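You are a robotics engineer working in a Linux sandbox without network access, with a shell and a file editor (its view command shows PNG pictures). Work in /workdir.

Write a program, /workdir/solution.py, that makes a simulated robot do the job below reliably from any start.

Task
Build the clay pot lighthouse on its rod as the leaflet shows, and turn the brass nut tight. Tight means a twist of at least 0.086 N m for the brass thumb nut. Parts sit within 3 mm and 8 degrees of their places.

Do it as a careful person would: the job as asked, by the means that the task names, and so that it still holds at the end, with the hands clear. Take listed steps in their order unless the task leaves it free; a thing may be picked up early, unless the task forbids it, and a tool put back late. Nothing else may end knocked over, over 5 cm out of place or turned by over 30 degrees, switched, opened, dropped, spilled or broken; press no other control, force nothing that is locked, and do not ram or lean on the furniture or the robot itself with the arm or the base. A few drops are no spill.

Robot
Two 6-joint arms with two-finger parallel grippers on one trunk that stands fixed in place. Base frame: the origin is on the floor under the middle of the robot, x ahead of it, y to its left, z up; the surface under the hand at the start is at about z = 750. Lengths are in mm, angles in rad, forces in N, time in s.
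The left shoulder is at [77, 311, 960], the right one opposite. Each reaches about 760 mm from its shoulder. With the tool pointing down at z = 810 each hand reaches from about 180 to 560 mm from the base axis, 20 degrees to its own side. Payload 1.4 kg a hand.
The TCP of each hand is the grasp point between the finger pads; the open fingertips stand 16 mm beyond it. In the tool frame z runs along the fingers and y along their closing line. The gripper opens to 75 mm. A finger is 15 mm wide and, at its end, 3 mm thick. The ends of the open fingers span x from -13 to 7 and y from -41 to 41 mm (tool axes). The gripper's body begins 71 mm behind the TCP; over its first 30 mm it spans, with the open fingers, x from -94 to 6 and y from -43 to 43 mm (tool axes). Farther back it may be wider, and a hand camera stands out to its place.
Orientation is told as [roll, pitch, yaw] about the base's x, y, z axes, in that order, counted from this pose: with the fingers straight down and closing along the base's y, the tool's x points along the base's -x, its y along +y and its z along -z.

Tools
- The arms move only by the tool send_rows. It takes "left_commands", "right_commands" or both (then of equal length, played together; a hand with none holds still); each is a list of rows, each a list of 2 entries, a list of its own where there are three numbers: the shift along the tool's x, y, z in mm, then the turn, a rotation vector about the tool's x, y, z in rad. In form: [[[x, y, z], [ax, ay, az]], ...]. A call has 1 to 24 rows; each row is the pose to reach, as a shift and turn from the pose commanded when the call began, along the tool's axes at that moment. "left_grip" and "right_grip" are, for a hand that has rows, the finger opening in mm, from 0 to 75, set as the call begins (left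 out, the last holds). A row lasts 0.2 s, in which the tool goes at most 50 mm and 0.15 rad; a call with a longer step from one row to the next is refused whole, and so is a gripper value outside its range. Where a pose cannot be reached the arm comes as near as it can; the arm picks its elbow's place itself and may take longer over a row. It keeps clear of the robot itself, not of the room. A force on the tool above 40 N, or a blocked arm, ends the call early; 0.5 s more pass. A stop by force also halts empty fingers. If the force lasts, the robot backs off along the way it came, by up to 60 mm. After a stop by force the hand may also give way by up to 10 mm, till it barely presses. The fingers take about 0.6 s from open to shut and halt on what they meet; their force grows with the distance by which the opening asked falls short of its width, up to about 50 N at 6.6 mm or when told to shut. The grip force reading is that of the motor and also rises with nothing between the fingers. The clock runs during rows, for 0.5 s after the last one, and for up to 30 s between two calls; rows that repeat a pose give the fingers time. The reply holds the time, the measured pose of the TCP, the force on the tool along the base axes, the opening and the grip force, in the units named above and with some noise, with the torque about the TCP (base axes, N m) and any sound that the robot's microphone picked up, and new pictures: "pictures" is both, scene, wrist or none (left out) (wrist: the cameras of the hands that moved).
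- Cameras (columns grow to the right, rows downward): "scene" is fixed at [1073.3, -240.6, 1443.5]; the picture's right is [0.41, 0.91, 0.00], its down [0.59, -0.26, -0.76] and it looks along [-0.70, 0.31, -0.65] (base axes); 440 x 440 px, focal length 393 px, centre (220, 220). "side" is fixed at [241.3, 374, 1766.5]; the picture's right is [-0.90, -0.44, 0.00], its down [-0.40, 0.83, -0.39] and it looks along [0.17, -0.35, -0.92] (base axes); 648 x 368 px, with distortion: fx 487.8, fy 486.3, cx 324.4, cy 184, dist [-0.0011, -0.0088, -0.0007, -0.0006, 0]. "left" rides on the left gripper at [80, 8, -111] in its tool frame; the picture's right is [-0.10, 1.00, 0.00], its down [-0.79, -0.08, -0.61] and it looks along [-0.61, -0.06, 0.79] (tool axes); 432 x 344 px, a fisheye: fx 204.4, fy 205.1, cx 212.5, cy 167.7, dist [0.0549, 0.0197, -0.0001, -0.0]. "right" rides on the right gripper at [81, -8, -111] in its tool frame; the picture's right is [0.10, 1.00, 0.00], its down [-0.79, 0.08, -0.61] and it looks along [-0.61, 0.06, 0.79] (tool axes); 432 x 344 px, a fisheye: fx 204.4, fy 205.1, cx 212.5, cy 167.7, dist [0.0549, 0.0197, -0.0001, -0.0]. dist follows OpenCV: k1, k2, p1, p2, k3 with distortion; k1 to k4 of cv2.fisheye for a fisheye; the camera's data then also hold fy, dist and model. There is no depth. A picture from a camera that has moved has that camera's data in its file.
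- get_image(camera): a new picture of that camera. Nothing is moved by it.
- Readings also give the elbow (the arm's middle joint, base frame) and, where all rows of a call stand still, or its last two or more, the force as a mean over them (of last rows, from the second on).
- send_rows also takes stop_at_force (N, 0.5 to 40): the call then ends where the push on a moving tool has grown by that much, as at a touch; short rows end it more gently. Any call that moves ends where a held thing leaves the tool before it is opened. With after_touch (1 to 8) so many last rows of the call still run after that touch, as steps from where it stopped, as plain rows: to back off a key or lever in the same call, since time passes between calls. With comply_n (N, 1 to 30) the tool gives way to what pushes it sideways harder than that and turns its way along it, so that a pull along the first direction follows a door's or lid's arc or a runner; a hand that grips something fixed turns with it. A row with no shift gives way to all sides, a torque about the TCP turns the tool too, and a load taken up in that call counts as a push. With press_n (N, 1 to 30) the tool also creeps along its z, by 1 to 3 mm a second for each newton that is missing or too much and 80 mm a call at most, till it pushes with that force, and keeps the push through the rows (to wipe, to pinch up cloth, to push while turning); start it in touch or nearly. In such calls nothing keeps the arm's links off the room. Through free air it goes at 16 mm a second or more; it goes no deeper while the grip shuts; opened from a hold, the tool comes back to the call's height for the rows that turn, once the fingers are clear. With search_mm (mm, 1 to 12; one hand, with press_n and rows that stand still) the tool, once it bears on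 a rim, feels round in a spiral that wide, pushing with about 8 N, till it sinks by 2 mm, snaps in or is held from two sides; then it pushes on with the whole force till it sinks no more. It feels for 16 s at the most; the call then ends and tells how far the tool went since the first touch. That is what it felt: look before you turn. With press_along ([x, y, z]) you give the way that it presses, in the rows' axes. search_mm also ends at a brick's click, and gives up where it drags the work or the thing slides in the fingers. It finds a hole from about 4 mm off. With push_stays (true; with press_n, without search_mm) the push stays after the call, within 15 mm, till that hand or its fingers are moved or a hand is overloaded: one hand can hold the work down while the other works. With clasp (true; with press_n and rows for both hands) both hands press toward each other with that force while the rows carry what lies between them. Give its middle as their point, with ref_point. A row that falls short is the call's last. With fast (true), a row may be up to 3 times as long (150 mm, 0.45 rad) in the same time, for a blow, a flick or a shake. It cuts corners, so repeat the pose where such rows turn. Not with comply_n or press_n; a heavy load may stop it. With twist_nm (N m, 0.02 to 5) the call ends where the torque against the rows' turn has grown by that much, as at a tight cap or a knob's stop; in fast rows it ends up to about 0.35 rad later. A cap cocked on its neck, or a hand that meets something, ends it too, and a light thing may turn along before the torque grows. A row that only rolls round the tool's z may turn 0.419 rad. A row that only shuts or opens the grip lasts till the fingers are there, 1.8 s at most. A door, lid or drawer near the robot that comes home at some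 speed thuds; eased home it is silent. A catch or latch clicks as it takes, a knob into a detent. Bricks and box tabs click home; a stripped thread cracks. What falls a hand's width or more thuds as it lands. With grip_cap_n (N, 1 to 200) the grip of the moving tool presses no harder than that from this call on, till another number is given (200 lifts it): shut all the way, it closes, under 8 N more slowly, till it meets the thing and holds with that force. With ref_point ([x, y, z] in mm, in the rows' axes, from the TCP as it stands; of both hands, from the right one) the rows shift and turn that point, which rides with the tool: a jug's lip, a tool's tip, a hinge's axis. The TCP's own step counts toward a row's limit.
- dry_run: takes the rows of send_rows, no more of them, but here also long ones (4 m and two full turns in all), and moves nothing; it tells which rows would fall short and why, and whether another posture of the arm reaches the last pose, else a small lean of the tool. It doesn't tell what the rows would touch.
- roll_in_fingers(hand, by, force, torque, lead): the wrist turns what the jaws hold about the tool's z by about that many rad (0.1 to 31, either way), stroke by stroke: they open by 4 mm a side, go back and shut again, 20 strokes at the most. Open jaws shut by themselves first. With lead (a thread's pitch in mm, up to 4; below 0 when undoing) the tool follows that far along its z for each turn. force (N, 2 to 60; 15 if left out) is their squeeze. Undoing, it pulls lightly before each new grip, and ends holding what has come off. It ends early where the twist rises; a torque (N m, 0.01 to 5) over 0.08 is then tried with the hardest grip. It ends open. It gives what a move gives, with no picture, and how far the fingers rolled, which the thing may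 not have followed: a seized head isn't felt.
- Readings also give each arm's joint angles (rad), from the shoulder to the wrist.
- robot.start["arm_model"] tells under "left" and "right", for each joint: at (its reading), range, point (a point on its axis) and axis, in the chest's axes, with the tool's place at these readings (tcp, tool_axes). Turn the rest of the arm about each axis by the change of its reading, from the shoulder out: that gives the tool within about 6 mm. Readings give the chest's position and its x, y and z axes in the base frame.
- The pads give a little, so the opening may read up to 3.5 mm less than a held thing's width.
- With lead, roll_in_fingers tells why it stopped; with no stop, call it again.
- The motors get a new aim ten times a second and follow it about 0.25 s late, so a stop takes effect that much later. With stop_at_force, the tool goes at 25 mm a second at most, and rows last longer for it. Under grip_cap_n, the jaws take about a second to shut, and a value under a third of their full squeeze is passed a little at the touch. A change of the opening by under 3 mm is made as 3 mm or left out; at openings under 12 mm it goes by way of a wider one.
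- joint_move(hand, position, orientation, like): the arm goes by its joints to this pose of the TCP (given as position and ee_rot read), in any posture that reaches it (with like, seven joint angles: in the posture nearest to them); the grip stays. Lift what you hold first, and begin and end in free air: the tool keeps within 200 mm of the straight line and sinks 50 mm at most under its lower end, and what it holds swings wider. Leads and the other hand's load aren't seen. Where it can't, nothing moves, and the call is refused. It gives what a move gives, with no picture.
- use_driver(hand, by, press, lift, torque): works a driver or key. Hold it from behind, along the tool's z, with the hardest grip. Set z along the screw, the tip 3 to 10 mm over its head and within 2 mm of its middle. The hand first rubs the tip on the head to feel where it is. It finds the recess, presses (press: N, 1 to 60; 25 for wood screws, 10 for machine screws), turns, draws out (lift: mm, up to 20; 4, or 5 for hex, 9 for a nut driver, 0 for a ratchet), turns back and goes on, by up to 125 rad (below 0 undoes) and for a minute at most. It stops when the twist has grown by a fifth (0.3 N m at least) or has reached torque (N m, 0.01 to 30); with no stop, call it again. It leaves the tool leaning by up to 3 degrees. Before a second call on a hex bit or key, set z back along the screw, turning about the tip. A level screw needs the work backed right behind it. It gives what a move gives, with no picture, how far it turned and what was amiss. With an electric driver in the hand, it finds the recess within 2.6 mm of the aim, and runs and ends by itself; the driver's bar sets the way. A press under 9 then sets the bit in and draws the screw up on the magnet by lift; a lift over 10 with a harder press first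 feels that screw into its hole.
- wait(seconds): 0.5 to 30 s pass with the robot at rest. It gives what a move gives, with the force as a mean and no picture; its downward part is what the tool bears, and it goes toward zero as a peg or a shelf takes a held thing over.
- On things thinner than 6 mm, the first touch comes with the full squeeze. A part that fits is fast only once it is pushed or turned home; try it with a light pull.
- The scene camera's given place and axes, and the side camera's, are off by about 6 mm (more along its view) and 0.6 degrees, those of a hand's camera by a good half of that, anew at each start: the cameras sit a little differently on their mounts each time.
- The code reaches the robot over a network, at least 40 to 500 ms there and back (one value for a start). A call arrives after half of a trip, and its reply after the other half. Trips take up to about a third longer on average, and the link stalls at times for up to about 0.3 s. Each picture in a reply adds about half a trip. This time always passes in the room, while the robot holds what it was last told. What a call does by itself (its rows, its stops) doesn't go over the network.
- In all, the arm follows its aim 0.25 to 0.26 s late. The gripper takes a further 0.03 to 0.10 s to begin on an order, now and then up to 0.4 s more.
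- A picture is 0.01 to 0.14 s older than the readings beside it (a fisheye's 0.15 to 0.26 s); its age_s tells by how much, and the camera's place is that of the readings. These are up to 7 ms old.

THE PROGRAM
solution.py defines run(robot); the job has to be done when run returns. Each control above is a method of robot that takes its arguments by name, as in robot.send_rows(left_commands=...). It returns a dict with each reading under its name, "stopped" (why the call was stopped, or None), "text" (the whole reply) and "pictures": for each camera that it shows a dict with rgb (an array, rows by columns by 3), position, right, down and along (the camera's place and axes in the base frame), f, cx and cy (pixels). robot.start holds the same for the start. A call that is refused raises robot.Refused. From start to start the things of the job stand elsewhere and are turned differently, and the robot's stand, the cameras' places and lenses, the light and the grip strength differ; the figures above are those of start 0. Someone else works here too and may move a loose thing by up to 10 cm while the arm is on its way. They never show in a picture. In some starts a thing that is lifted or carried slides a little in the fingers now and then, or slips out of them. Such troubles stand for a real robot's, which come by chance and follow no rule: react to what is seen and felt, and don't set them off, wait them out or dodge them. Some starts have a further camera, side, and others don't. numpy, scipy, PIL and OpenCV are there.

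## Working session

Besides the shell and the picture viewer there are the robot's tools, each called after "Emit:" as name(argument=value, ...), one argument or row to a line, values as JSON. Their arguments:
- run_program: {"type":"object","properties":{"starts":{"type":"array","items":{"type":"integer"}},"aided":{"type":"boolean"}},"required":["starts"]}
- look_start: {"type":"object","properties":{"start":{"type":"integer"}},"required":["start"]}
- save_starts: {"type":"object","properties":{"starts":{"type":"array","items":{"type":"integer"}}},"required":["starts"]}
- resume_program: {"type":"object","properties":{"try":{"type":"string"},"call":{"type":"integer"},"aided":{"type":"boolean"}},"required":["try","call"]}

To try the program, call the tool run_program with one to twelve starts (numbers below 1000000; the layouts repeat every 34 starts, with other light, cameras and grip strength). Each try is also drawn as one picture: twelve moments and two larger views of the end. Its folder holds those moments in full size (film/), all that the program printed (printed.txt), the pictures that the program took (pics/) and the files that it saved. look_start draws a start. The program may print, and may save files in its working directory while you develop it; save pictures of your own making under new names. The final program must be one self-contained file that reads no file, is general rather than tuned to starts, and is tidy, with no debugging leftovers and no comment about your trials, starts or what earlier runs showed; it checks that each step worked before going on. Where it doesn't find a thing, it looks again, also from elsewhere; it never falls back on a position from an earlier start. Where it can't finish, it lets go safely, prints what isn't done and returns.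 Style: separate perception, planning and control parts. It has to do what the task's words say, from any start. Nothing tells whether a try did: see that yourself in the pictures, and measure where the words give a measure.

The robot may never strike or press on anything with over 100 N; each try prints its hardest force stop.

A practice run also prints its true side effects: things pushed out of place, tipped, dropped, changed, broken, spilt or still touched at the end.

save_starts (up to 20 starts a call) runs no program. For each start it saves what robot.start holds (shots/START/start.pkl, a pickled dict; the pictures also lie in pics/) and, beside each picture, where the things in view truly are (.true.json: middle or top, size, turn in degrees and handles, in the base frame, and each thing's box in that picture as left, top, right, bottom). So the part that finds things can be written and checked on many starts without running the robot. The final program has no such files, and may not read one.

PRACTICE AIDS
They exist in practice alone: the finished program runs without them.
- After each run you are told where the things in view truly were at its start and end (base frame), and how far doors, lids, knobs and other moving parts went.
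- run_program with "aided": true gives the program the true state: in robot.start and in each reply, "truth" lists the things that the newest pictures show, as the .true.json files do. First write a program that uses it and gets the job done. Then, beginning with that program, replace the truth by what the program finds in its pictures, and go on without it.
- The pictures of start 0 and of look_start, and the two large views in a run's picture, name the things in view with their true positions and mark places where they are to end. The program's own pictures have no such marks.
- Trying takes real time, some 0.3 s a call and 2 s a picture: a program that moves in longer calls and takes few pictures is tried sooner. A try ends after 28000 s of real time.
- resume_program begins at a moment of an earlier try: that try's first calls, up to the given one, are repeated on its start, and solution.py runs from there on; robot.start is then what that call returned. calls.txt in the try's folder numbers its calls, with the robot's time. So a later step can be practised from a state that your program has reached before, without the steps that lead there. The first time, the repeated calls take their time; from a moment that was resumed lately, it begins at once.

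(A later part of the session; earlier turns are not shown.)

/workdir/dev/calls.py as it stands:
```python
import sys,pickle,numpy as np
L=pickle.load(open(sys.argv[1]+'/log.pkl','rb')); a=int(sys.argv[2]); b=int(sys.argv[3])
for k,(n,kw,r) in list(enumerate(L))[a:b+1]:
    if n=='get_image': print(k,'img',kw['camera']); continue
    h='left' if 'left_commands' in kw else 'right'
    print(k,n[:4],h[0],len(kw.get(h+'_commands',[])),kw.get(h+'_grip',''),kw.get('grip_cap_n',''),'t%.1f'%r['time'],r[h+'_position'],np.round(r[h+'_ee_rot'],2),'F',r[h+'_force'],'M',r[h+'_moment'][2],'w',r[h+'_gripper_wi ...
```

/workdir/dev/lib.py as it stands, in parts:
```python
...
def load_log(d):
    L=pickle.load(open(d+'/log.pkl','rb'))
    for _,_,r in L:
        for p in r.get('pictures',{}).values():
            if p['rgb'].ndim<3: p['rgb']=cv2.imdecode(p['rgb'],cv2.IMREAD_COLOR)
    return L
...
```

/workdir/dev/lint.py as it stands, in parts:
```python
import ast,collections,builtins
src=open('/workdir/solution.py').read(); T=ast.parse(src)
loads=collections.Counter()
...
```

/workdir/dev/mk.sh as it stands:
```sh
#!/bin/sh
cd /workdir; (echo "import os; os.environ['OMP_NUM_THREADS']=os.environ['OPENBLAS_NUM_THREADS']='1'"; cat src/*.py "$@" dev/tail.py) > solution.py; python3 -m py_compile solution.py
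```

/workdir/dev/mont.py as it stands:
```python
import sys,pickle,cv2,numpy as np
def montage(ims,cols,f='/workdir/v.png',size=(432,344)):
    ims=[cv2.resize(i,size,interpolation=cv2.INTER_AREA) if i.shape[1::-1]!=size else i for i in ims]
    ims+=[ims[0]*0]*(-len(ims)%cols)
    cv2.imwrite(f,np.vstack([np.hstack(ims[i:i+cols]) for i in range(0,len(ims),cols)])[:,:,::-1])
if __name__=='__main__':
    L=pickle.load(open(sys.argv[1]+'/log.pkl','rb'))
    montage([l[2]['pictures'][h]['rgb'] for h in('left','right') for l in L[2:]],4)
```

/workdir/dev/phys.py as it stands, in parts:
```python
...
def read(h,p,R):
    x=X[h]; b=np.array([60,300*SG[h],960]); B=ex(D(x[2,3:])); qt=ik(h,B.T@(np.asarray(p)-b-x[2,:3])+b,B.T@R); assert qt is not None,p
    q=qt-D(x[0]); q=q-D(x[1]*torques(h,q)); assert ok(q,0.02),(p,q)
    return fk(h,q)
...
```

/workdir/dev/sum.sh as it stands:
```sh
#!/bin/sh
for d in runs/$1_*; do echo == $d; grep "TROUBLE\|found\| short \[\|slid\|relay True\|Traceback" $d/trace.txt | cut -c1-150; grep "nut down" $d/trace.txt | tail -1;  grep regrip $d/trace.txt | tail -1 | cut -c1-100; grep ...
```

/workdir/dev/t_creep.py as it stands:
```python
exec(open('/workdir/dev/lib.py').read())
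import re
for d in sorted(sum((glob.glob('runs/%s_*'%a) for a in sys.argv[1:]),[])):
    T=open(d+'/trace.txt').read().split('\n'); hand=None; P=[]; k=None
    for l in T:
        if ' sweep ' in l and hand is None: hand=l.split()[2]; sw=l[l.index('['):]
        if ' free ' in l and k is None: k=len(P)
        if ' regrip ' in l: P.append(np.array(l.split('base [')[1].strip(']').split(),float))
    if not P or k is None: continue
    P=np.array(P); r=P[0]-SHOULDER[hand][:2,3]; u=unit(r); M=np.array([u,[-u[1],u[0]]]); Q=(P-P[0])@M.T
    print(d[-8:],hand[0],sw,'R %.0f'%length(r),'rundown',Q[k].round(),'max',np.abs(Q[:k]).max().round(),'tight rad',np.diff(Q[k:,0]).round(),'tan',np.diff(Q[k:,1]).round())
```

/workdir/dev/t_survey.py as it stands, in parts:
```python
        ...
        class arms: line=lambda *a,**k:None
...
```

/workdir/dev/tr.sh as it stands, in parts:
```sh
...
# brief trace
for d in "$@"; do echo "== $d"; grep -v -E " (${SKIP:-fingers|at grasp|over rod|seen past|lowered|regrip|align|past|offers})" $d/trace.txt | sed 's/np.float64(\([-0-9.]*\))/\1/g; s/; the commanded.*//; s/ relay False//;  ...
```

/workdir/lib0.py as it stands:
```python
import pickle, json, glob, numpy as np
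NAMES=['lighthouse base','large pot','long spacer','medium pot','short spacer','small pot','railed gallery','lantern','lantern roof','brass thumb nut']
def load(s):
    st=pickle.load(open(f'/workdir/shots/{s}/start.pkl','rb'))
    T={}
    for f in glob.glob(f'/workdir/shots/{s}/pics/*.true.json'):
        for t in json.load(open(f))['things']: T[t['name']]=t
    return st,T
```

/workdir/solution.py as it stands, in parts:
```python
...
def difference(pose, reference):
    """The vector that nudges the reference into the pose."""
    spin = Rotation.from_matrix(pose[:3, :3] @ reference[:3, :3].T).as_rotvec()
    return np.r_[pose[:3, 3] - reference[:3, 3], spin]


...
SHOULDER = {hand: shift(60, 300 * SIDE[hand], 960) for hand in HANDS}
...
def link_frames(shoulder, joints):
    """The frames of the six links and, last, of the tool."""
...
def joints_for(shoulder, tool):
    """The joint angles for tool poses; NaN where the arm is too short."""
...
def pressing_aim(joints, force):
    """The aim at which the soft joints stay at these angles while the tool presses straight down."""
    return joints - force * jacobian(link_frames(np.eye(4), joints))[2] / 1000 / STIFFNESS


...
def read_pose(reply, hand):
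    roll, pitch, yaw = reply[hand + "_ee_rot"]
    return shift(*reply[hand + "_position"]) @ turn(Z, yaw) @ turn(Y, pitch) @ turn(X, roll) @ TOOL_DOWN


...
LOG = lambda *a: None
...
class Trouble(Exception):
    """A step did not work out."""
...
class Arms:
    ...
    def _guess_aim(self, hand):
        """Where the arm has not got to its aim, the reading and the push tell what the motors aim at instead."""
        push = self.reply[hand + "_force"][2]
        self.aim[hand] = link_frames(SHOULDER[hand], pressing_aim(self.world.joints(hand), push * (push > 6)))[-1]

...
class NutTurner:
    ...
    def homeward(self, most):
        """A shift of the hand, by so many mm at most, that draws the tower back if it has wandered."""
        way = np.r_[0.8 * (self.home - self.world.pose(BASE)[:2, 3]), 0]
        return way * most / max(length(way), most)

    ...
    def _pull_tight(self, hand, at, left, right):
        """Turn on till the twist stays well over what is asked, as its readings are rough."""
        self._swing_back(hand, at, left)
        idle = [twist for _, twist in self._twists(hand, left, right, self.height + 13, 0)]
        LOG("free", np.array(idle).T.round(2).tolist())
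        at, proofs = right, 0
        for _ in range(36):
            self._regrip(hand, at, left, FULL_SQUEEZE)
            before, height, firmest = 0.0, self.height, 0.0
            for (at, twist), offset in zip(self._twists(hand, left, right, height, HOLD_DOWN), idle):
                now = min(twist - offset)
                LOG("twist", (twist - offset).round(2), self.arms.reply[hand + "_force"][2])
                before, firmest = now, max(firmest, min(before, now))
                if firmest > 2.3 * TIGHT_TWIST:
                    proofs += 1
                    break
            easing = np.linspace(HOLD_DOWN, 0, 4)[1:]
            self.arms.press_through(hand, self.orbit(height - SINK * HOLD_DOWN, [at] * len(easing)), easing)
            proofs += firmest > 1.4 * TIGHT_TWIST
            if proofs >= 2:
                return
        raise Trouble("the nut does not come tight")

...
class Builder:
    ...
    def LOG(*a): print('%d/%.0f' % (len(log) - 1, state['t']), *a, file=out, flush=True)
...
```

```bash
cd /workdir && sh dev/sum.sh 044 | cut -c1-200; python3 dev/t_creep.py 044; for s in 267 301; do grep -h "regrip" runs/044_start$s/trace.txt | sed 's/.*base//' | tr '\n' ' '; echo; done;  tail -22 runs/044_start301/trace.txt | cut -c1-200
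```

```text
== runs/044_start267
348/525 nut down [-0.7 -0.  -0.9] first turn 75.0
499/872 regrip [1.3 1.  0.1] nut [  0.2   0.  205.7] [True, True] base [305.8 206. ]
[ 0.04 -0.  ] 12.3 [0.29 0.32] 13.4 [0.38 0.35] 12.9 20
== runs/044_start301
312/389 nut down [-0.5 -0.  -0.8] first turn 75.0
451/666 regrip [-1.2 -1.   0.5] nut [ -0.6  -0.6 205.8] [True, True] base [287.4 188.6]
[0.03 0.08] 15.4 [0.28 0.21] 13.0 [0.23 0.28] 12.7 18
start267 l [ 50. -80.] R 284 rundown [-22. -10.] max 23.0 tight rad [1. 0.] tan [1. 1.]
start301 l [ 50. -80.] R 288 rundown [-37. -34.] max 36.0 tight rad [] tan []
 [328.8 207.7]  [326.  208.1]  [325.3 207.4]  [324.4 207.1]  [322.1 205.9]  [319.2 207. ]  [317.3 206.4]  [315.9 206.5]  [315.6 206.9]  [315.2 206.3]  [314.9 206.1]  [314.6 206. ]  [313.8 205.8]  [307.5 205.5]  [306.2 205.5]  [303.9 204.9]  [304.5 203.8]  [304.4 205.1]  [305.1 205.4]  [305.8 206. ] 
 [333.1 209.6]  [332.5 209.2]  [329.4 208.4]  [326.3 207.5]  [319.7 207.2]  [315.9 205.7]  [312.1 205.2]  [309.4 204.1]  [307.  202.3]  [304.6 200.7]  [303.2 198.7]  [298.5 198.2]  [297.9 197.7]  [295.  196.1]  [293.2 194.3]  [291.  192.3]  [288.5 190.8]  [287.4 188.6] 
330/419 regrip [ 0.   1.4 -0.3] nut [  0.5  -0.3 210.7] [True, True] base [332.5 209.2]
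336/432 regrip [-4.   1.2 -0.1] nut [  0.4  -0.3 210.5] [True, True] base [329.4 208.4]
343/447 regrip [-2.8  0.8 -0.6] nut [  0.3  -0.2 210.3] [True, True] base [326.3 207.5]
349/461 regrip [-6.3  1.1  0.6] nut [  0.2  -0.2 210. ] [True, True] base [319.7 207.2]
356/475 regrip [-3.9  0.3 -0.2] nut [  0.2  -0.2 209.6] [True, True] base [315.9 205.7]
363/490 regrip [-4.1  1.   0.1] nut [  0.1  -0.3 209.3] [True, True] base [312.1 205.2]
370/505 regrip [-2.3  0.6  1. ] nut [  0.1  -0.3 209.1] [True, True] base [309.4 204.1]
378/520 regrip [-2.9 -0.1 -0.1] nut [ -0.   -0.3 209. ] [True, True] base [307.  202.3]
385/534 regrip [-3.   0.7 -0.5] nut [ -0.2  -0.3 208.8] [True, True] base [304.6 200.7]
393/550 regrip [-1.8 -0.1 -0.6] nut [ -0.2  -0.4 208.3] [True, True] base [303.2 198.7]
400/564 regrip [-5.   1.4 -0.3] nut [ -0.3  -0.5 207.9] [True, True] base [298.5 198.2]
409/581 regrip [-1.7  1.5 -1. ] nut [ -0.3  -0.5 207.4] [True, True] base [297.9 197.7]
415/595 regrip [-3.3 -0.1  0.9] nut [ -0.4  -0.5 207.2] [True, True] base [295.  196.1]
423/610 regrip [-2.6  0.2 -0.1] nut [ -0.5  -0.5 206.9] [True, True] base [293.2 194.3]
430/625 regrip [-2.2  0.4 -0.7] nut [ -0.6  -0.5 206.5] [True, True] base [291.  192.3]
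437/639 regrip [-3.2  0.5 -0.5] nut [ -0.6  -0.6 206.1] [True, True] base [288.5 190.8]
448/662 free [[0.0, 0.04, 0.01, -0.01], [0.01, -0.01, 0.03, 0.06]]
451/666 regrip [-1.2 -1.   0.5] nut [ -0.6  -0.6 205.8] [True, True] base [287.4 188.6]
455/672 twist [0.03 0.08] 15.4
456/674 twist [0.28 0.21] 13.0
457/676 twist [0.23 0.28] 12.7
463/685 real 1329 cpu 39
```

```bash
cd /workdir && cat > /tmp/d5.py <<'E'
exec(open('/workdir/dev/lib.py').read())
L=load_log('runs/042_start267'); h='left'
r=L[474][2]; g=link_frames(SHOULDER[h],pressing_aim(joints_for(SHOULDER[h],read_pose(r,h)),r[h+'_force'][2]))[-1]
print(difference(read_pose(L[476][2],h),g), difference(read_pose(L[476][2],h),read_pose(r,h)))
E
python3 /tmp/d5.py
sh dev/mk.sh; python3 - <<'E'
s=open('/workdir/solution.py').read()
s=s.replace('''                now = min(twist - offset)
''','''                now = min(twist - offset)
                if not hasattr(self,'inj'):
                    self.inj=1; a=self.arms.aim[hand]; self.arms._guess_aim(hand); LOG('guess',difference(a,self.arms.aim[hand])); raise Trouble('injected')
''')
open('/workdir/solution.py','w').write(s)
E
grep -c injected solution.py
```

```text
[ 9.04 -2.97  6.41 -0.02 -0.04 -0.01] [-40.    15.5  -39.6    0.08   0.21  -0.01]
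1
```

Emit:
run_program(
  starts=[301,243],
)

```text
start 301: the program ran to its end; ended at 735 s after 494 calls; force stops 0; side effects: none; picture: runs/045_start301/film.png
truly, at the start (base frame, mm): lighthouse base middle [327.0, 207.0, 866.0], turned -177.0 degrees; large pot middle [481.0, 347.0, 789.0], turned -105.0 degrees; long spacer middle [209.0, -9.0, 779.0], turned -113.0 degrees; medium pot middle [491.0, -248.0, 784.0], turned 89.0 degrees; short spacer middle [248.0, -54.0, 775.0], turned -83.0 degrees; small pot middle [394.0, 431.0, 779.0], turned -93.0 degrees; railed gallery middle [262.0, -138.0, 767.0], turned -101.0 degrees; lantern middle [280.0, 100.0, 772.0], turned -77.0 degrees; lantern roof middle [522.0, 176.0, 768.0], turned -98.0 degrees; brass thumb nut middle [284.0, 18.0, 768.0], turned -78.0 degrees; green project board middle [365.0, 90.0, 754.0], turned -90.0 degrees; pot lighthouse leaflet middle [665.0, 50.0, 883.0], turned -90.0 degrees
truly, at the end (base frame, mm): lighthouse base middle [333.0, 204.0, 866.0], turned 57.0 degrees; large pot middle [333.0, 204.0, 805.0], turned 54.0 degrees; long spacer middle [333.0, 204.0, 855.0], turned 58.0 degrees; medium pot middle [333.0, 204.0, 855.0], turned 12.0 degrees; short spacer middle [333.0, 204.0, 895.0], turned 142.0 degrees; small pot middle [333.0, 204.0, 895.0], turned 32.0 degrees; railed gallery middle [332.0, 205.0, 922.0], turned 113.0 degrees; lantern middle [332.0, 205.0, 932.0], turned 120.0 degrees; lantern roof middle [332.0, 205.0, 954.0], turned -10.0 degrees; brass thumb nut middle [333.0, 204.0, 972.0], turned -10.0 degrees; statice sprig middle [491.0, 549.0, 793.0], turned 180.0 degrees; seed head middle [506.0, 546.0,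 794.0], turned 180.0 degrees; straw flower middle [520.0, 554.0, 799.0], turned 180.0 degrees; bunny tail middle [504.0, 573.0, 799.0], turned 180.0 degrees; berry sprig middle [528.0, 565.0, 795.0], turned 180.0 degrees; mint marker cap middle [557.0, 598.0, 842.0], turned -126.0 degrees
side camera left out
The lighthouse is built and its nut is tight.

start 243: the program ran to its end; ended at 945 s after 655 calls; force stops 0; side effects: none; picture: runs/045_start243/film.png
truly, at the start (base frame, mm): lighthouse base middle [540.0, -93.0, 866.0], turned 90.0 degrees; large pot middle [383.0, 325.0, 789.0], turned -149.0 degrees; long spacer middle [228.0, -82.0, 770.0], turned 31.0 degrees; medium pot middle [481.0, -250.0, 784.0], turned -118.0 degrees; short spacer middle [562.0, -236.0, 775.0], turned 171.0 degrees; small pot middle [400.0, 112.0, 779.0], turned -153.0 degrees; railed gallery middle [402.0, -66.0, 767.0], turned -165.0 degrees; lantern middle [384.0, 189.0, 772.0], turned 40.0 degrees; lantern roof middle [565.0, 160.0, 768.0], turned 91.0 degrees; brass thumb nut middle [257.0, 10.0, 768.0], turned 21.0 degrees; statice sprig middle [541.0, 499.0, 793.0], turned 180.0 degrees; small cotton boll middle [537.0, 509.0, 788.0], turned 180.0 degrees; seed head middle [556.0, 496.0, 794.0], turned 180.0 degrees; bunny tail middle [554.0, 523.0, 799.0], turned 180.0 degrees; straw flower middle [570.0, 504.0, 799.0], turned 180.0 degrees; cotton boll middle [548.0, 537.0, 791.0], turned 180.0 degrees
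truly, at the end (base frame, mm): lighthouse base middle [550.0, -83.0, 866.0], turned -112.0 degrees; large pot middle [549.0, -83.0, 805.0], turned -5.0 degrees; medium pot middle [550.0, -83.0, 855.0], turned 51.0 degrees; small pot middle [549.0, -83.0, 894.0], turned 4.0 degrees; railed gallery middle [549.0, -83.0, 922.0], turned -3.0 degrees; lantern middle [549.0, -83.0, 932.0], turned -177.0 degrees; lantern roof middle [550.0, -82.0, 954.0], turned 156.0 degrees; brass thumb nut middle [550.0, -83.0, 972.0], turned -45.0 degrees; statice sprig middle [541.0, 499.0, 793.0], turned 180.0 degrees; seed head middle [556.0, 496.0, 794.0], turned 180.0 degrees; small cotton boll middle [537.0, 509.0, 788.0], turned 180.0 degrees; straw flower middle [570.0, 504.0, 799.0], turned 180.0 degrees; bunny tail middle [554.0, 523.0, 799.0], turned 180.0 degrees; cotton boll middle [548.0, 537.0, 791.0], turned 180.0 degrees; berry sprig middle [578.0, 515.0, 795.0], turned 180.0 degrees; grey marker cap middle [593.0, 564.0, 845.0], turned -116.0 degrees
The lighthouse is built and its nut is tight.
```

```bash
cd /workdir; for s in 301 243; do grep -A22 " guess " runs/045_start$s/trace.txt | cut -c1-130; k=$(grep " guess " runs/045_start$s/trace.txt | cut -d/ -f1); python3 dev/calls.py runs/045_start$s $k $((k+4)) | cut -c1-130; done; grep TROUBLE runs/045_start243/trace.txt | cut -c1-150
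```

```text
448/671 guess [-3.49659426  1.11168102 -2.87376061 -0.00260213  0.01985299 -0.01082936]
455/675 seat [-0.4  0.8  0.7] [-0.4 -0.2] [True, True] base [328.2 204.3]
455/675 TROUBLE injected
455/675 sweep left [ 42. -88.]
465/691 free [[0.02, -0.01, 0.01, 0.04], [0.0, -0.01, 0.02, -0.05]]
468/695 regrip [ 1.8 -1.6  6.4] nut [ -0.3   0.6 205.6] [True, True] base [327.7 204.1]
473/702 twist [ 0.02 -0.01] 15.5
474/704 twist [0.   0.13] 14.7
475/705 twist [0.01 0.05] 14.1
476/707 twist [0.05 0.13] 14.7
480/712 regrip [ 3.  -1.2  5.3] nut [ -0.3   0.5 205.6] [True, True] base [328.1 204.5]
485/720 twist [0.12 0.04] 16.0
486/721 twist [0.04 0.06] 14.9
487/723 twist [0.34 0.38] 13.5
488/725 twist [0.26 0.23] 13.8
494/735 real 1486 cpu 43
448 send l 5   t671.3 [324.9, 208.3, 969.8] [ 0.02 -0.71  0.05] F [-1.5, 0.0, 12.8] M 0.01 w 21.6 57.8  
449 send l 2   t672.4 [326.6, 208.1, 972.6] [ 0.01 -0.72  0.05] F [-0.9, 0.0, 1.5] M 0.04 w 21.6 57.8  
450 send l 1 50  t673.4 [325.0, 207.8, 971.0] [ 0.01 -0.71  0.05] F [-0.4, 0.4, 0.1] M 0.02 w 49.8 0.0  
451 send l 5   t675.1 [296.3, 208.9, 995.4] [ 0.02 -0.69  0.04] F [0.1, -0.4, -1.0] M 0.0 w 49.8 0.0  
452 img left
583/836 guess [ 4.70874595  0.9123294   1.21969304 -0.00857111 -0.02233138 -0.02687786]
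590/840 seat [-0.9  0.6  0.9] [ 0.3 -2.3] [True, True] base [545.7 -84.5]
590/840 TROUBLE injected
590/840 sweep right [ 68. -15.]
599/857 free [[0.02, 0.02, -0.01, 0.02], [-0.07, -0.1, -0.09, -0.11]]
602/861 regrip [-1.8 -1.3 -1. ] nut [ -0.9   0.8 205.8] [True, True] base [545.8 -84.2]
609/870 twist [0.   0.08] 14.7
610/872 twist [-0.02  0.06] 13.4
611/874 twist [0.01 0.09] 14.5
612/876 twist [-0.02  0.13] 13.0
616/881 regrip [-1.1 -0.5 -0.6] nut [ -0.9   0.8 205.8] [True, True] base [546.6 -84.1]
620/888 twist [0.04 0.11] 14.8
621/890 twist [-0.01  0.13] 14.7
622/891 twist [0.03 0.13] 14.0
623/893 twist [0.11 0.13] 15.0
627/899 regrip [-1.6 -1.4 -2.1] nut [ -0.9   0.9 205.7] [True, True] base [547.8 -84.6]
633/908 twist [0.11 0.28] 15.0
634/910 twist [0.03 0.28] 12.5
635/912 twist [0.18 0.36] 13.9
636/913 twist [0.46 0.31] 11.9
640/919 regrip [ 2.6  1.5 -0.6] nut [ -0.9   0.9 205.7] [True, True] base [551.9 -83.4]
646/927 twist [0.13 0.08] 14.5
647/929 twist [0.16 0.25] 13.5
583 send r 5   t836.2 [542.7, -89.5, 972.7] [ 0.08 -0.71  0.75] F [-2.0, -0.5, 14.7] M 0.01 w 21.8 59.2  
584 send r 3   t837.6 [544.3, -88.3, 976.6] [ 0.08 -0.73  0.75] F [-1.3, -0.5, -0.5] M 0.05 w 21.8 58.7  
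585 send r 1 50  t838.8 [545.5, -89.4, 976.6] [ 0.06 -0.72  0.75] F [-1.3, 0.3, -0.7] M 0.03 w 49.8 0.2  
586 send r 5   t840.5 [527.0, -107.8, 1003.5] [ 0.06 -0.72  0.74] F [0.0, 0.2, 0.0] M 0.0 w 49.8 0.1  
587 img right
590/840 TROUBLE injected
```

```bash
cd /workdir && sh dev/mk.sh; grep -c "injected\|homeward(0.01)" solution.py
```

```text
0
```

Emit:
run_program(
  starts=[238,239,240,241,242,246,247,249,250,251,252,253],
)

```text
start 238: the program ran to its end; ended at 785 s after 584 calls; force stops 0; side effects: none; picture: runs/046_start238/film.png
truly, at the start (base frame, mm): lighthouse base middle [514.0, 94.0, 866.0], turned -32.0 degrees; large pot middle [589.0, 361.0, 789.0], turned 76.0 degrees; long spacer middle [634.0, 123.0, 779.0], turned 124.0 degrees; medium pot middle [547.0, -175.0, 784.0], turned 99.0 degrees; short spacer middle [407.0, 58.0, 775.0], turned 25.0 degrees; small pot middle [451.0, 334.0, 779.0], turned -132.0 degrees; railed gallery middle [411.0, -284.0, 767.0], turned -71.0 degrees; lantern middle [488.0, 270.0, 772.0], turned 125.0 degrees; lantern roof middle [485.0, -71.0, 768.0], turned -19.0 degrees; brass thumb nut middle [434.0, 223.0, 768.0], turned 143.0 degrees; green project board middle [465.0, 40.0, 754.0], turned -90.0 degrees; statice sprig middle [591.0, 499.0, 793.0], turned 180.0 degrees; small cotton boll middle [587.0, 509.0, 788.0], turned 180.0 degrees; bunny tail middle [604.0, 523.0, 799.0], turned 180.0 degrees; seed head middle [606.0, 496.0, 794.0], turned 180.0 degrees; cotton boll middle [598.0, 537.0, 791.0], turned 180.0 degrees
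truly, at the end (base frame, mm): lighthouse base middle [527.0, 85.0, 866.0], turned 156.0 degrees; large pot middle [528.0, 84.0, 805.0], turned -160.0 degrees; long spacer middle [527.0, 84.0, 855.0], turned -75.0 degrees; medium pot middle [528.0, 85.0, 855.0], turned -28.0 degrees; short spacer middle [527.0, 85.0, 895.0], turned 178.0 degrees; small pot middle [527.0, 84.0, 895.0], turned -23.0 degrees; railed gallery middle [527.0, 84.0, 922.0], turned 174.0 degrees; lantern middle [528.0, 84.0, 932.0], turned -53.0 degrees; lantern roof middle [527.0, 84.0, 954.0], turned 125.0 degrees; brass thumb nut middle [527.0, 85.0, 972.0], turned 146.0 degrees; statice sprig middle [591.0, 499.0, 793.0], turned 180.0 degrees; small cotton boll middle [587.0, 509.0, 788.0], turned 180.0 degrees; seed head middle [606.0, 496.0, 794.0], turned 180.0 degrees; straw flower middle [620.0, 504.0, 799.0], turned 180.0 degrees; bunny tail middle [604.0, 523.0, 799.0], turned 180.0 degrees; cotton boll middle [598.0, 537.0, 791.0], turned 180.0 degrees
The lighthouse is built and its nut is tight.

start 239: the program ran to its end; ended at 762 s after 533 calls; force stops 0; side effects: none; picture: runs/046_start239/film.png
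truly, at the start (base frame, mm): lighthouse base middle [388.0, 32.0, 866.0], turned 82.0 degrees; large pot middle [472.0, 307.0, 789.0], turned 37.0 degrees; long spacer middle [277.0, 163.0, 779.0], turned -131.0 degrees; medium pot middle [450.0, -322.0, 784.0], turned 142.0 degrees; short spacer middle [201.0, -290.0, 775.0], turned -162.0 degrees; small pot middle [342.0, 189.0, 779.0], turned 124.0 degrees; railed gallery middle [266.0, -18.0, 767.0], turned -30.0 degrees; lantern middle [274.0, -147.0, 772.0], turned -117.0 degrees; lantern roof middle [363.0, -288.0, 768.0], turned 81.0 degrees; brass thumb nut middle [264.0, -84.0, 768.0], turned 71.0 degrees; statice sprig middle [491.0, 399.0, 793.0], turned 180.0 degrees; small cotton boll middle [487.0, 409.0, 788.0], turned 180.0 degrees; green project board middle [363.0, -32.0, 754.0], turned -90.0 degrees; bunny tail middle [504.0, 423.0, 799.0], turned 180.0 degrees; cotton boll middle [498.0, 437.0, 791.0], turned 180.0 degrees; seed head middle [506.0, 396.0, 794.0], turned 180.0 degrees
truly, at the end (base frame, mm): lighthouse base middle [400.0, 44.0, 866.0], turned 170.0 degrees; large pot middle [399.0, 44.0, 805.0], turned 28.0 degrees; long spacer middle [400.0, 43.0, 855.0], turned -65.0 degrees; medium pot middle [400.0, 43.0, 855.0], turned -116.0 degrees; short spacer middle [400.0, 43.0, 895.0], turned -152.0 degrees; small pot middle [400.0, 43.0, 895.0], turned -157.0 degrees; railed gallery middle [400.0, 43.0, 922.0], turned 33.0 degrees; lantern middle [400.0, 43.0, 932.0], turned -67.0 degrees; lantern roof middle [400.0, 43.0, 954.0], turned -140.0 degrees; brass thumb nut middle [400.0, 44.0, 972.0], turned -1.0 degrees; statice sprig middle [491.0, 399.0, 793.0], turned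 180.0 degrees; grey marker cap middle [543.0, 464.0, 845.0], turned -116.0 degrees; bunny tail middle [504.0, 423.0, 799.0], turned 180.0 degrees; straw flower middle [520.0, 404.0, 799.0], turned 180.0 degrees; small cotton boll middle [487.0, 409.0, 788.0], turned 180.0 degrees; mint marker cap middle [557.0, 448.0, 842.0], turned -126.0 degrees
side camera left out
The lighthouse is built and its nut is tight.

start 240: the program ran to its end; ended at 873 s after 514 calls; force stops 0; side effects: none; picture: runs/046_start240/film.png
truly, at the start (base frame, mm): lighthouse base middle [395.0, -10.0, 866.0], turned -90.0 degrees; large pot middle [328.0, 354.0, 787.0], turned 14.0 degrees; long spacer middle [402.0, 149.0, 779.0], turned -117.0 degrees; medium pot middle [518.0, -96.0, 784.0], turned -7.0 degrees; short spacer middle [551.0, -207.0, 759.0], turned 90.0 degrees; small pot middle [234.0, 103.0, 779.0], turned -163.0 degrees; railed gallery middle [284.0, -92.0, 767.0], turned 96.0 degrees; lantern middle [532.0, 12.0, 772.0], turned -143.0 degrees; lantern roof middle [272.0, 2.0, 768.0], turned -133.0 degrees; brass thumb nut middle [221.0, -262.0, 768.0], turned -162.0 degrees; green project board middle [365.0, -10.0, 754.0], turned -90.0 degrees; pot lighthouse leaflet middle [665.0, -50.0, 883.0], turned -90.0 degrees; statice sprig middle [491.0, 449.0, 793.0], turned 180.0 degrees; seed head middle [506.0, 446.0, 794.0], turned 180.0 degrees; small cotton boll middle [487.0, 459.0, 788.0], turned 180.0 degrees; straw flower middle [520.0, 454.0, 799.0], turned 180.0 degrees
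truly, at the end (base frame, mm): lighthouse base middle [400.0, -5.0, 866.0], turned 105.0 degrees; large pot middle [401.0, -6.0, 805.0], turned 76.0 degrees; medium pot middle [401.0, -6.0, 855.0], turned -153.0 degrees; short spacer middle [400.0, -6.0, 895.0], turned 160.0 degrees; small pot middle [400.0, -6.0, 895.0], turned -13.0 degrees; railed gallery middle [400.0, -6.0, 922.0], turned -108.0 degrees; lantern middle [400.0, -6.0, 932.0], turned -31.0 degrees; lantern roof middle [400.0, -6.0, 954.0], turned -23.0 degrees; brass thumb nut middle [400.0, -5.0, 972.0], turned -50.0 degrees; statice sprig middle [491.0, 449.0, 793.0], turned 180.0 degrees; seed head middle [506.0, 446.0, 794.0], turned 180.0 degrees; straw flower middle [520.0, 454.0, 799.0], turned 180.0 degrees; small cotton boll middle [487.0, 459.0, 788.0], turned 180.0 degrees; bunny tail middle [504.0, 473.0, 799.0], turned 180.0 degrees; grey marker cap middle [543.0, 514.0, 845.0], turned -116.0 degrees; mint marker cap middle [557.0, 498.0, 842.0], turned -126.0 degrees
side camera left out
The lighthouse is built and its nut is tight.

start 241: the program ran to its end; ended at 867 s after 484 calls; force stops 0; side effects: none; picture: runs/046_start241/film.png
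truly, at the start (base frame, mm): lighthouse base middle [526.0, 106.0, 866.0], turned -86.0 degrees; large pot middle [588.0, 245.0, 789.0], turned -163.0 degrees; long spacer middle [463.0, 193.0, 779.0], turned -19.0 degrees; medium pot middle [570.0, -190.0, 784.0], turned -150.0 degrees; short spacer middle [480.0, -266.0, 775.0], turned 47.0 degrees; small pot middle [328.0, 267.0, 779.0], turned -110.0 degrees; railed gallery middle [357.0, -171.0, 767.0], turned 137.0 degrees; lantern middle [458.0, 281.0, 772.0], turned 138.0 degrees; lantern roof middle [604.0, -93.0, 768.0], turned -19.0 degrees; brass thumb nut middle [373.0, 15.0, 768.0], turned -90.0 degrees; green project board middle [466.0, 40.0, 754.0], turned -88.0 degrees; statice sprig middle [591.0, 499.0, 793.0], turned 180.0 degrees; seed head middle [606.0, 496.0, 794.0], turned 180.0 degrees; bunny tail middle [604.0, 523.0, 799.0], turned 180.0 degrees; cotton boll middle [598.0, 537.0, 791.0], turned 180.0 degrees; straw flower middle [620.0, 504.0, 799.0], turned 180.0 degrees
truly, at the end (base frame, mm): lighthouse base middle [532.0, 109.0, 866.0], turned 98.0 degrees; large pot middle [533.0, 109.0, 805.0], turned -25.0 degrees; long spacer middle [532.0, 109.0, 855.0], turned 171.0 degrees; medium pot middle [533.0, 109.0, 855.0], turned 25.0 degrees; short spacer middle [532.0, 109.0, 895.0], turned -93.0 degrees; small pot middle [533.0, 109.0, 895.0], turned 65.0 degrees; railed gallery middle [532.0, 109.0, 922.0], turned -49.0 degrees; lantern middle [532.0, 109.0, 932.0], turned -107.0 degrees; lantern roof middle [532.0, 109.0, 954.0], turned 118.0 degrees; brass thumb nut middle [532.0, 109.0, 972.0], turned -70.0 degrees; statice sprig middle [591.0, 499.0, 793.0], turned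 180.0 degrees; small cotton boll middle [587.0, 509.0, 788.0], turned 180.0 degrees; seed head middle [606.0, 496.0, 794.0], turned 180.0 degrees; bunny tail middle [604.0, 523.0, 799.0], turned 180.0 degrees; straw flower middle [620.0, 504.0, 799.0], turned 180.0 degrees; cotton boll middle [598.0, 537.0, 791.0], turned 180.0 degrees
The lighthouse is built and its nut is tight.

start 242: the program ran to its end; ended at 750 s after 526 calls; force stops 0; side effects: none; picture: runs/046_start242/film.png
truly, at the start (base frame, mm): lighthouse base middle [436.0, -163.0, 866.0], turned 58.0 degrees; large pot middle [652.0, 359.0, 789.0], turned 96.0 degrees; long spacer middle [333.0, -26.0, 770.0], turned -166.0 degrees; medium pot middle [580.0, 42.0, 784.0], turned -22.0 degrees; short spacer middle [476.0, 163.0, 775.0], turned 8.0 degrees; small pot middle [381.0, 215.0, 779.0], turned -30.0 degrees; railed gallery middle [429.0, 77.0, 767.0], turned -76.0 degrees; lantern middle [618.0, 169.0, 772.0], turned -17.0 degrees; lantern roof middle [668.0, -11.0, 768.0], turned -153.0 degrees; brass thumb nut middle [413.0, -41.0, 768.0], turned -76.0 degrees; green project board middle [517.0, 58.0, 754.0], turned -90.0 degrees; statice sprig middle [641.0, 499.0, 793.0], turned 180.0 degrees; small cotton boll middle [637.0, 509.0, 788.0], turned 180.0 degrees; bunny tail middle [654.0, 523.0, 799.0], turned 180.0 degrees; seed head middle [656.0, 496.0, 794.0], turned 180.0 degrees; cotton boll middle [648.0, 537.0, 791.0], turned 180.0 degrees
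truly, at the end (base frame, mm): lighthouse base middle [435.0, -154.0, 866.0], turned -58.0 degrees; large pot middle [435.0, -154.0, 805.0], turned -118.0 degrees; long spacer middle [435.0, -155.0, 855.0], turned 43.0 degrees; medium pot middle [435.0, -154.0, 855.0], turned -147.0 degrees; short spacer middle [435.0, -155.0, 895.0], turned -136.0 degrees; small pot middle [435.0, -155.0, 894.0], turned 180.0 degrees; railed gallery middle [435.0, -155.0, 922.0], turned 146.0 degrees; lantern middle [434.0, -155.0, 932.0], turned 17.0 degrees; lantern roof middle [435.0, -155.0, 954.0], turned -92.0 degrees; brass thumb nut middle [435.0, -154.0, 972.0], turned -34.0 degrees; statice sprig middle [641.0, 499.0, 793.0], turned 180.0 degrees; small cotton boll middle [637.0, 509.0, 788.0], turned 180.0 degrees; seed head middle [656.0, 496.0, 794.0], turned 180.0 degrees; bunny tail middle [654.0, 523.0, 799.0], turned 180.0 degrees; straw flower middle [670.0, 504.0, 799.0], turned 180.0 degrees; cotton boll middle [648.0, 537.0, 791.0], turned 180.0 degrees
side camera left out
The lighthouse is built and its nut is tight.

start 246: the program ran to its end; ended at 1012 s after 523 calls; force stops 0; side effects: none; picture: runs/046_start246/film.png
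truly, at the start (base frame, mm): lighthouse base middle [464.0, -103.0, 866.0], turned 95.0 degrees; large pot middle [275.0, 124.0, 789.0], turned 104.0 degrees; long spacer middle [406.0, 318.0, 779.0], turned -140.0 degrees; medium pot middle [216.0, -138.0, 784.0], turned -16.0 degrees; short spacer middle [242.0, -72.0, 775.0], turned 10.0 degrees; small pot middle [405.0, 213.0, 779.0], turned -22.0 degrees; railed gallery middle [328.0, -153.0, 767.0], turned -40.0 degrees; lantern middle [213.0, 412.0, 772.0], turned 138.0 degrees; lantern roof middle [444.0, 43.0, 768.0], turned 39.0 degrees; brass thumb nut middle [262.0, 235.0, 768.0], turned -21.0 degrees; green project board middle [355.0, 155.0, 754.0], turned -88.0 degrees; pot lighthouse leaflet middle [652.0, 80.0, 883.0], turned -90.0 degrees
truly, at the end (base frame, mm): lighthouse base middle [466.0, -101.0, 866.0], turned -50.0 degrees; large pot middle [466.0, -100.0, 805.0], turned -63.0 degrees; long spacer middle [466.0, -101.0, 855.0], turned 14.0 degrees; medium pot middle [466.0, -100.0, 855.0], turned -88.0 degrees; short spacer middle [466.0, -100.0, 895.0], turned -131.0 degrees; small pot middle [466.0, -101.0, 895.0], turned 120.0 degrees; railed gallery middle [466.0, -100.0, 922.0], turned 176.0 degrees; lantern middle [466.0, -100.0, 932.0], turned 156.0 degrees; lantern roof middle [467.0, -100.0, 954.0], turned -154.0 degrees; brass thumb nut middle [466.0, -101.0, 972.0], turned -27.0 degrees; statice sprig middle [491.0, 599.0, 793.0], turned 180.0 degrees; seed head middle [507.0, 596.0, 794.0], turned 180.0 degrees; straw flower middle [521.0, 604.0, 799.0], turned 180.0 degrees; green project board middle [355.0, 155.0, 754.0], turned -88.0 degrees; bunny tail middle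 [504.0, 623.0, 799.0], turned 180.0 degrees; mint marker cap middle [557.0, 648.0, 842.0], turned -126.0 degrees
side camera left out
The lighthouse is built and its nut is tight.

start 247: the program ran to its end; ended at 765 s after 522 calls; force stops 0; side effects: none; picture: runs/046_start247/film.png
truly, at the start (base frame, mm): lighthouse base middle [499.0, 66.0, 866.0], turned -105.0 degrees; large pot middle [566.0, 370.0, 789.0], turned 17.0 degrees; long spacer middle [318.0, -89.0, 779.0], turned -114.0 degrees; medium pot middle [555.0, -161.0, 784.0], turned 136.0 degrees; short spacer middle [381.0, 27.0, 775.0], turned 5.0 degrees; small pot middle [359.0, 267.0, 779.0], turned 88.0 degrees; railed gallery middle [559.0, -268.0, 767.0], turned 150.0 degrees; lantern middle [445.0, 417.0, 763.0], turned 1.0 degrees; lantern roof middle [616.0, 155.0, 768.0], turned -107.0 degrees; brass thumb nut middle [334.0, 67.0, 768.0], turned 115.0 degrees; green project board middle [465.0, 40.0, 754.0], turned -90.0 degrees; statice sprig middle [591.0, 499.0, 793.0], turned 180.0 degrees; small cotton boll middle [587.0, 509.0, 788.0], turned 180.0 degrees; bunny tail middle [604.0, 523.0, 799.0], turned 180.0 degrees; seed head middle [606.0, 496.0, 794.0], turned 180.0 degrees; cotton boll middle [598.0, 537.0, 791.0], turned 180.0 degrees
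truly, at the end (base frame, mm): lighthouse base middle [506.0, 71.0, 866.0], turned 114.0 degrees; large pot middle [507.0, 71.0, 805.0], turned 145.0 degrees; long spacer middle [506.0, 70.0, 855.0], turned 74.0 degrees; medium pot middle [507.0, 71.0, 855.0], turned 39.0 degrees; short spacer middle [506.0, 71.0, 895.0], turned -113.0 degrees; small pot middle [507.0, 71.0, 895.0], turned -48.0 degrees; railed gallery middle [507.0, 71.0, 922.0], turned 73.0 degrees; lantern middle [507.0, 71.0, 932.0], turned -30.0 degrees; lantern roof middle [507.0, 71.0, 954.0], turned 56.0 degrees; brass thumb nut middle [506.0, 71.0, 972.0], turned 164.0 degrees; statice sprig middle [591.0, 499.0, 793.0], turned 180.0 degrees; small cotton boll middle [587.0, 509.0, 788.0], turned 180.0 degrees; seed head middle [606.0, 496.0, 794.0], turned 180.0 degrees; straw flower middle [620.0, 504.0, 799.0], turned 180.0 degrees; bunny tail middle [604.0, 523.0, 799.0], turned 180.0 degrees; cotton boll middle [598.0, 537.0, 791.0], turned 180.0 degrees
side camera left out
The lighthouse is built and its nut is tight.

start 249: the program ran to its end; ended at 746 s after 580 calls; force stops 0; side effects: none; picture: runs/046_start249/film.png
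truly, at the start (base frame, mm): lighthouse base middle [457.0, 27.0, 866.0], turned 91.0 degrees; large pot middle [269.0, 262.0, 789.0], turned 89.0 degrees; long spacer middle [285.0, 20.0, 779.0], turned -172.0 degrees; medium pot middle [293.0, -58.0, 784.0], turned -43.0 degrees; short spacer middle [235.0, 176.0, 775.0], turned 85.0 degrees; small pot middle [384.0, 181.0, 779.0], turned 152.0 degrees; railed gallery middle [218.0, -222.0, 767.0], turned -16.0 degrees; lantern middle [351.0, 425.0, 763.0], turned 2.0 degrees; lantern roof middle [292.0, 76.0, 768.0], turned 115.0 degrees; brass thumb nut middle [215.0, -135.0, 768.0], turned 1.0 degrees; green project board middle [363.0, 53.0, 754.0], turned -89.0 degrees; pot lighthouse leaflet middle [662.0, 12.0, 883.0], turned -89.0 degrees; statice sprig middle [491.0, 499.0, 793.0], turned 180.0 degrees; seed head middle [506.0, 496.0, 794.0], turned 180.0 degrees; small cotton boll middle [487.0, 509.0, 788.0], turned 180.0 degrees; straw flower middle [520.0, 504.0, 799.0], turned -180.0 degrees
truly, at the end (base frame, mm): lighthouse base middle [463.0, 35.0, 866.0], turned -41.0 degrees; large pot middle [463.0, 34.0, 805.0], turned -57.0 degrees; medium pot middle [464.0, 35.0, 855.0], turned -172.0 degrees; small pot middle [463.0, 35.0, 894.0], turned -70.0 degrees; railed gallery middle [463.0, 35.0, 922.0], turned -105.0 degrees; lantern middle [463.0, 35.0, 932.0], turned -11.0 degrees; lantern roof middle [463.0, 35.0, 954.0], turned -120.0 degrees; brass thumb nut middle [463.0, 35.0, 972.0], turned 142.0 degrees; statice sprig middle [491.0, 499.0, 793.0], turned 180.0 degrees; seed head middle [506.0, 496.0, 794.0], turned 180.0 degrees; straw flower middle [520.0, 504.0, 799.0], turned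 -180.0 degrees; small cotton boll middle [487.0, 509.0, 788.0], turned 180.0 degrees; bunny tail middle [504.0, 523.0, 799.0], turned -180.0 degrees; mint marker cap middle [556.0, 548.0, 842.0], turned -126.0 degrees; grey marker cap middle [543.0, 564.0, 845.0], turned -116.0 degrees; berry sprig middle [527.0, 515.0, 795.0], turned 180.0 degrees
The lighthouse is built and its nut is tight.

start 250: the program ran to its end; ended at 731 s after 491 calls; force stops 0; side effects: none; picture: runs/046_start250/film.png
truly, at the start (base frame, mm): lighthouse base middle [338.0, -7.0, 866.0], turned 69.0 degrees; large pot middle [343.0, 392.0, 789.0], turned -177.0 degrees; long spacer middle [274.0, 364.0, 779.0], turned -77.0 degrees; medium pot middle [234.0, -192.0, 784.0], turned -84.0 degrees; short spacer middle [202.0, -16.0, 775.0], turned 29.0 degrees; small pot middle [209.0, 308.0, 779.0], turned -148.0 degrees; railed gallery middle [437.0, -309.0, 765.0], turned 108.0 degrees; lantern middle [449.0, 0.0, 772.0], turned -16.0 degrees; lantern roof middle [519.0, -66.0, 768.0], turned 84.0 degrees; brass thumb nut middle [279.0, 167.0, 768.0], turned 41.0 degrees; green project board middle [369.0, 48.0, 754.0], turned -89.0 degrees; pot lighthouse leaflet middle [665.0, 0.0, 883.0], turned -90.0 degrees
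truly, at the end (base frame, mm): lighthouse base middle [344.0, -19.0, 866.0], turned -76.0 degrees; large pot middle [343.0, -19.0, 805.0], turned -128.0 degrees; long spacer middle [343.0, -19.0, 855.0], turned 101.0 degrees; medium pot middle [343.0, -18.0, 855.0], turned -177.0 degrees; short spacer middle [343.0, -19.0, 895.0], turned -93.0 degrees; small pot middle [343.0, -18.0, 895.0], turned 142.0 degrees; railed gallery middle [343.0, -18.0, 922.0], turned 0.0 degrees; lantern middle [343.0, -18.0, 932.0], turned 146.0 degrees; lantern roof middle [343.0, -18.0, 954.0], turned -127.0 degrees; brass thumb nut middle [344.0, -19.0, 972.0], turned 40.0 degrees; statice sprig middle [491.0, 499.0, 793.0], turned 180.0 degrees; seed head middle [506.0, 496.0, 794.0], turned 180.0 degrees; straw flower middle [520.0, 504.0, 799.0], turned 180.0 degrees; small cotton boll middle [487.0, 509.0, 788.0], turned 180.0 degrees; bunny tail middle [504.0, 523.0, 799.0], turned 180.0 degrees; grey marker cap middle [543.0, 564.0, 845.0], turned -116.0 degrees
side camera left out
The lighthouse is built and its nut is tight.

start 251: the program ran to its end; ended at 781 s after 574 calls; force stops 0; side effects: none; picture: runs/046_start251/film.png
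truly, at the start (base frame, mm): lighthouse base middle [388.0, 122.0, 866.0], turned 135.0 degrees; large pot middle [594.0, 412.0, 788.0], turned -155.0 degrees; long spacer middle [604.0, 152.0, 767.0], turned -157.0 degrees; medium pot middle [451.0, -100.0, 784.0], turned 17.0 degrees; short spacer middle [349.0, -235.0, 759.0], turned 0.0 degrees; small pot middle [396.0, 426.0, 779.0], turned 165.0 degrees; railed gallery middle [575.0, 50.0, 767.0], turned 176.0 degrees; lantern middle [248.0, 360.0, 772.0], turned -107.0 degrees; lantern roof middle [354.0, 265.0, 768.0], turned -160.0 degrees; brass thumb nut middle [443.0, 269.0, 768.0], turned 179.0 degrees; green project board middle [415.0, 140.0, 754.0], turned -90.0 degrees
truly, at the end (base frame, mm): lighthouse base middle [389.0, 127.0, 866.0], turned -44.0 degrees; large pot middle [390.0, 127.0, 805.0], turned -72.0 degrees; long spacer middle [389.0, 126.0, 855.0], turned -81.0 degrees; medium pot middle [390.0, 126.0, 855.0], turned -168.0 degrees; short spacer middle [389.0, 126.0, 895.0], turned 47.0 degrees; small pot middle [389.0, 126.0, 895.0], turned -132.0 degrees; railed gallery middle [389.0, 126.0, 922.0], turned 26.0 degrees; lantern middle [389.0, 127.0, 932.0], turned -123.0 degrees; lantern roof middle [389.0, 127.0, 954.0], turned 143.0 degrees; brass thumb nut middle [389.0, 127.0, 972.0], turned 122.0 degrees; statice sprig middle [541.0, 599.0, 793.0], turned 180.0 degrees; seed head middle [556.0, 596.0, 794.0], turned 180.0 degrees; green project board middle [415.0, 140.0, 754.0], turned -90.0 degrees; small cotton boll middle [537.0, 609.0, 788.0], turned 180.0 degrees; straw flower middle [570.0, 604.0, 799.0], turned -180.0 degrees; bunny tail middle [554.0, 623.0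, 799.0], turned -180.0 degrees
The lighthouse is built and its nut is tight.

start 252: the program ran to its end; ended at 732 s after 504 calls; force stops 0; side effects: none; picture: runs/046_start252/film.png
truly, at the start (base frame, mm): lighthouse base middle [497.0, 117.0, 866.0], turned 116.0 degrees; large pot middle [425.0, 272.0, 789.0], turned 12.0 degrees; long spacer middle [338.0, 91.0, 779.0], turned -112.0 degrees; medium pot middle [265.0, 3.0, 784.0], turned -31.0 degrees; short spacer middle [583.0, -102.0, 775.0], turned -19.0 degrees; small pot middle [391.0, 383.0, 779.0], turned -142.0 degrees; railed gallery middle [414.0, -82.0, 767.0], turned -130.0 degrees; lantern middle [609.0, 317.0, 763.0], turned 88.0 degrees; lantern roof middle [354.0, -291.0, 768.0], turned 2.0 degrees; brass thumb nut middle [421.0, -252.0, 768.0], turned -174.0 degrees; statice sprig middle [541.0, 499.0, 793.0], turned 180.0 degrees; small cotton boll middle [537.0, 509.0, 788.0], turned 180.0 degrees; seed head middle [556.0, 496.0, 794.0], turned 180.0 degrees; green project board middle [415.0, 40.0, 754.0], turned -90.0 degrees; bunny tail middle [554.0, 523.0, 799.0], turned 180.0 degrees; cotton boll middle [548.0, 537.0, 791.0], turned 180.0 degrees
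truly, at the end (base frame, mm): lighthouse base middle [505.0, 119.0, 866.0], turned -13.0 degrees; large pot middle [505.0, 119.0, 805.0], turned -103.0 degrees; medium pot middle [505.0, 119.0, 855.0], turned -153.0 degrees; small pot middle [505.0, 119.0, 895.0], turned -10.0 degrees; railed gallery middle [505.0, 119.0, 922.0], turned 77.0 degrees; lantern middle [505.0, 119.0, 932.0], turned 65.0 degrees; lantern roof middle [505.0, 119.0, 954.0], turned -146.0 degrees; brass thumb nut middle [505.0, 119.0, 972.0], turned -96.0 degrees; statice sprig middle [541.0, 499.0, 793.0], turned 180.0 degrees; seed head middle [556.0, 496.0, 794.0], turned 180.0 degrees; small cotton boll middle [537.0, 509.0, 788.0], turned 180.0 degrees; straw flower middle [570.0, 504.0, 799.0], turned 180.0 degrees; bunny tail middle [554.0, 523.0, 799.0], turned 180.0 degrees; cotton boll middle [548.0, 537.0, 791.0], turned 180.0 degrees; grey marker cap middle [593.0, 564.0, 845.0], turned -116.0 degrees; mint marker cap middle [607.0, 548.0, 842.0], turned -126.0 degrees
The lighthouse is built and its nut is tight.

start 253: the program ran to its end; ended at 723 s after 550 calls; force stops 0; side effects: none; picture: runs/046_start253/film.png
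truly, at the start (base frame, mm): lighthouse base middle [490.0, 28.0, 866.0], turned 143.0 degrees; large pot middle [569.0, 345.0, 789.0], turned 143.0 degrees; long spacer middle [361.0, -17.0, 779.0], turned -138.0 degrees; medium pot middle [460.0, -129.0, 784.0], turned 146.0 degrees; short spacer middle [460.0, -246.0, 775.0], turned 148.0 degrees; small pot middle [572.0, 200.0, 779.0], turned -54.0 degrees; railed gallery middle [304.0, -153.0, 767.0], turned -14.0 degrees; lantern middle [475.0, 359.0, 772.0], turned -117.0 degrees; lantern roof middle [241.0, 57.0, 767.0], turned -74.0 degrees; brass thumb nut middle [443.0, 233.0, 768.0], turned 163.0 degrees; statice sprig middle [541.0, 549.0, 793.0], turned 180.0 degrees; small cotton boll middle [537.0, 559.0, 788.0], turned 180.0 degrees; seed head middle [556.0, 546.0, 794.0], turned 180.0 degrees; bunny tail middle [554.0, 573.0, 799.0], turned 180.0 degrees; green project board middle [415.0, 90.0, 754.0], turned -90.0 degrees; straw flower middle [570.0, 554.0, 799.0], turned 180.0 degrees
truly, at the end (base frame, mm): lighthouse base middle [497.0, 30.0, 866.0], turned 43.0 degrees; large pot middle [498.0, 30.0, 805.0], turned -55.0 degrees; long spacer middle [497.0, 30.0, 855.0], turned -174.0 degrees; medium pot middle [497.0, 30.0, 855.0], turned 34.0 degrees; short spacer middle [497.0, 30.0, 895.0], turned 98.0 degrees; small pot middle [497.0, 30.0, 895.0], turned 140.0 degrees; railed gallery middle [497.0, 29.0, 922.0], turned -128.0 degrees; lantern middle [497.0, 29.0, 932.0], turned 53.0 degrees; lantern roof middle [497.0, 30.0, 954.0], turned 92.0 degrees; brass thumb nut middle [497.0, 30.0, 972.0], turned -150.0 degrees; statice sprig middle [541.0, 549.0, 793.0], turned 180.0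 degrees; seed head middle [556.0, 546.0, 794.0], turned 180.0 degrees; small cotton boll middle [537.0, 559.0, 788.0], turned 180.0 degrees; straw flower middle [570.0, 554.0, 799.0], turned 180.0 degrees; bunny tail middle [554.0, 573.0, 799.0], turned 180.0 degrees; berry sprig middle [578.0, 565.0, 795.0], turned 180.0 degrees
The lighthouse is built and its nut is tight.
```

```bash
cd /workdir; grep "TROUBLE\|slid\| short \[" runs/046*/trace.txt | cut -c10-150; for d in runs/046*; do grep twist $d/trace.txt | tail -2 | cut -d' ' -f3- | tr '\n' ' '; echo; done
```

```text
start238/trace.txt:114/149 TROUBLE the left arm stopped: stopped in row 4 (left hand): the held thing left the tool; the commanded pose is no
start242/trace.txt:257/314 TROUBLE the left arm stopped: stopped in row 10 (left hand): the held thing left the tool; the commanded pose is n
start251/trace.txt:75/105 TROUBLE the long spacer cannot go on the rod as it is held
[0.25 0.35] 12.9 [0.29 0.24] 10.4 
[0.45 0.37] 14.1 [0.2  0.38] 12.2 
[0.23 0.35] 13.4 [0.26 0.34] 12.4 
[0.37 0.35] 13.9 [0.36 0.41] 12.8 
[0.25 0.37] 13.9 [0.39 0.33] 13.3 
[0.2  0.48] 13.2 [0.34 0.41] 13.9 
[0.21 0.36] 13.6 [0.27 0.37] 11.2 
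[0.2  0.24] 12.7 [0.27 0.41] 11.5 
[0.28 0.42] 10.6 [0.29 0.32] 12.0 
[0.24 0.38] 12.9 [0.26 0.24] 12.2 
[0.29 0.36] 13.4 [0.25 0.48] 11.7 
[0.29 0.35] 12.7 [0.3  0.23] 11.6 
```

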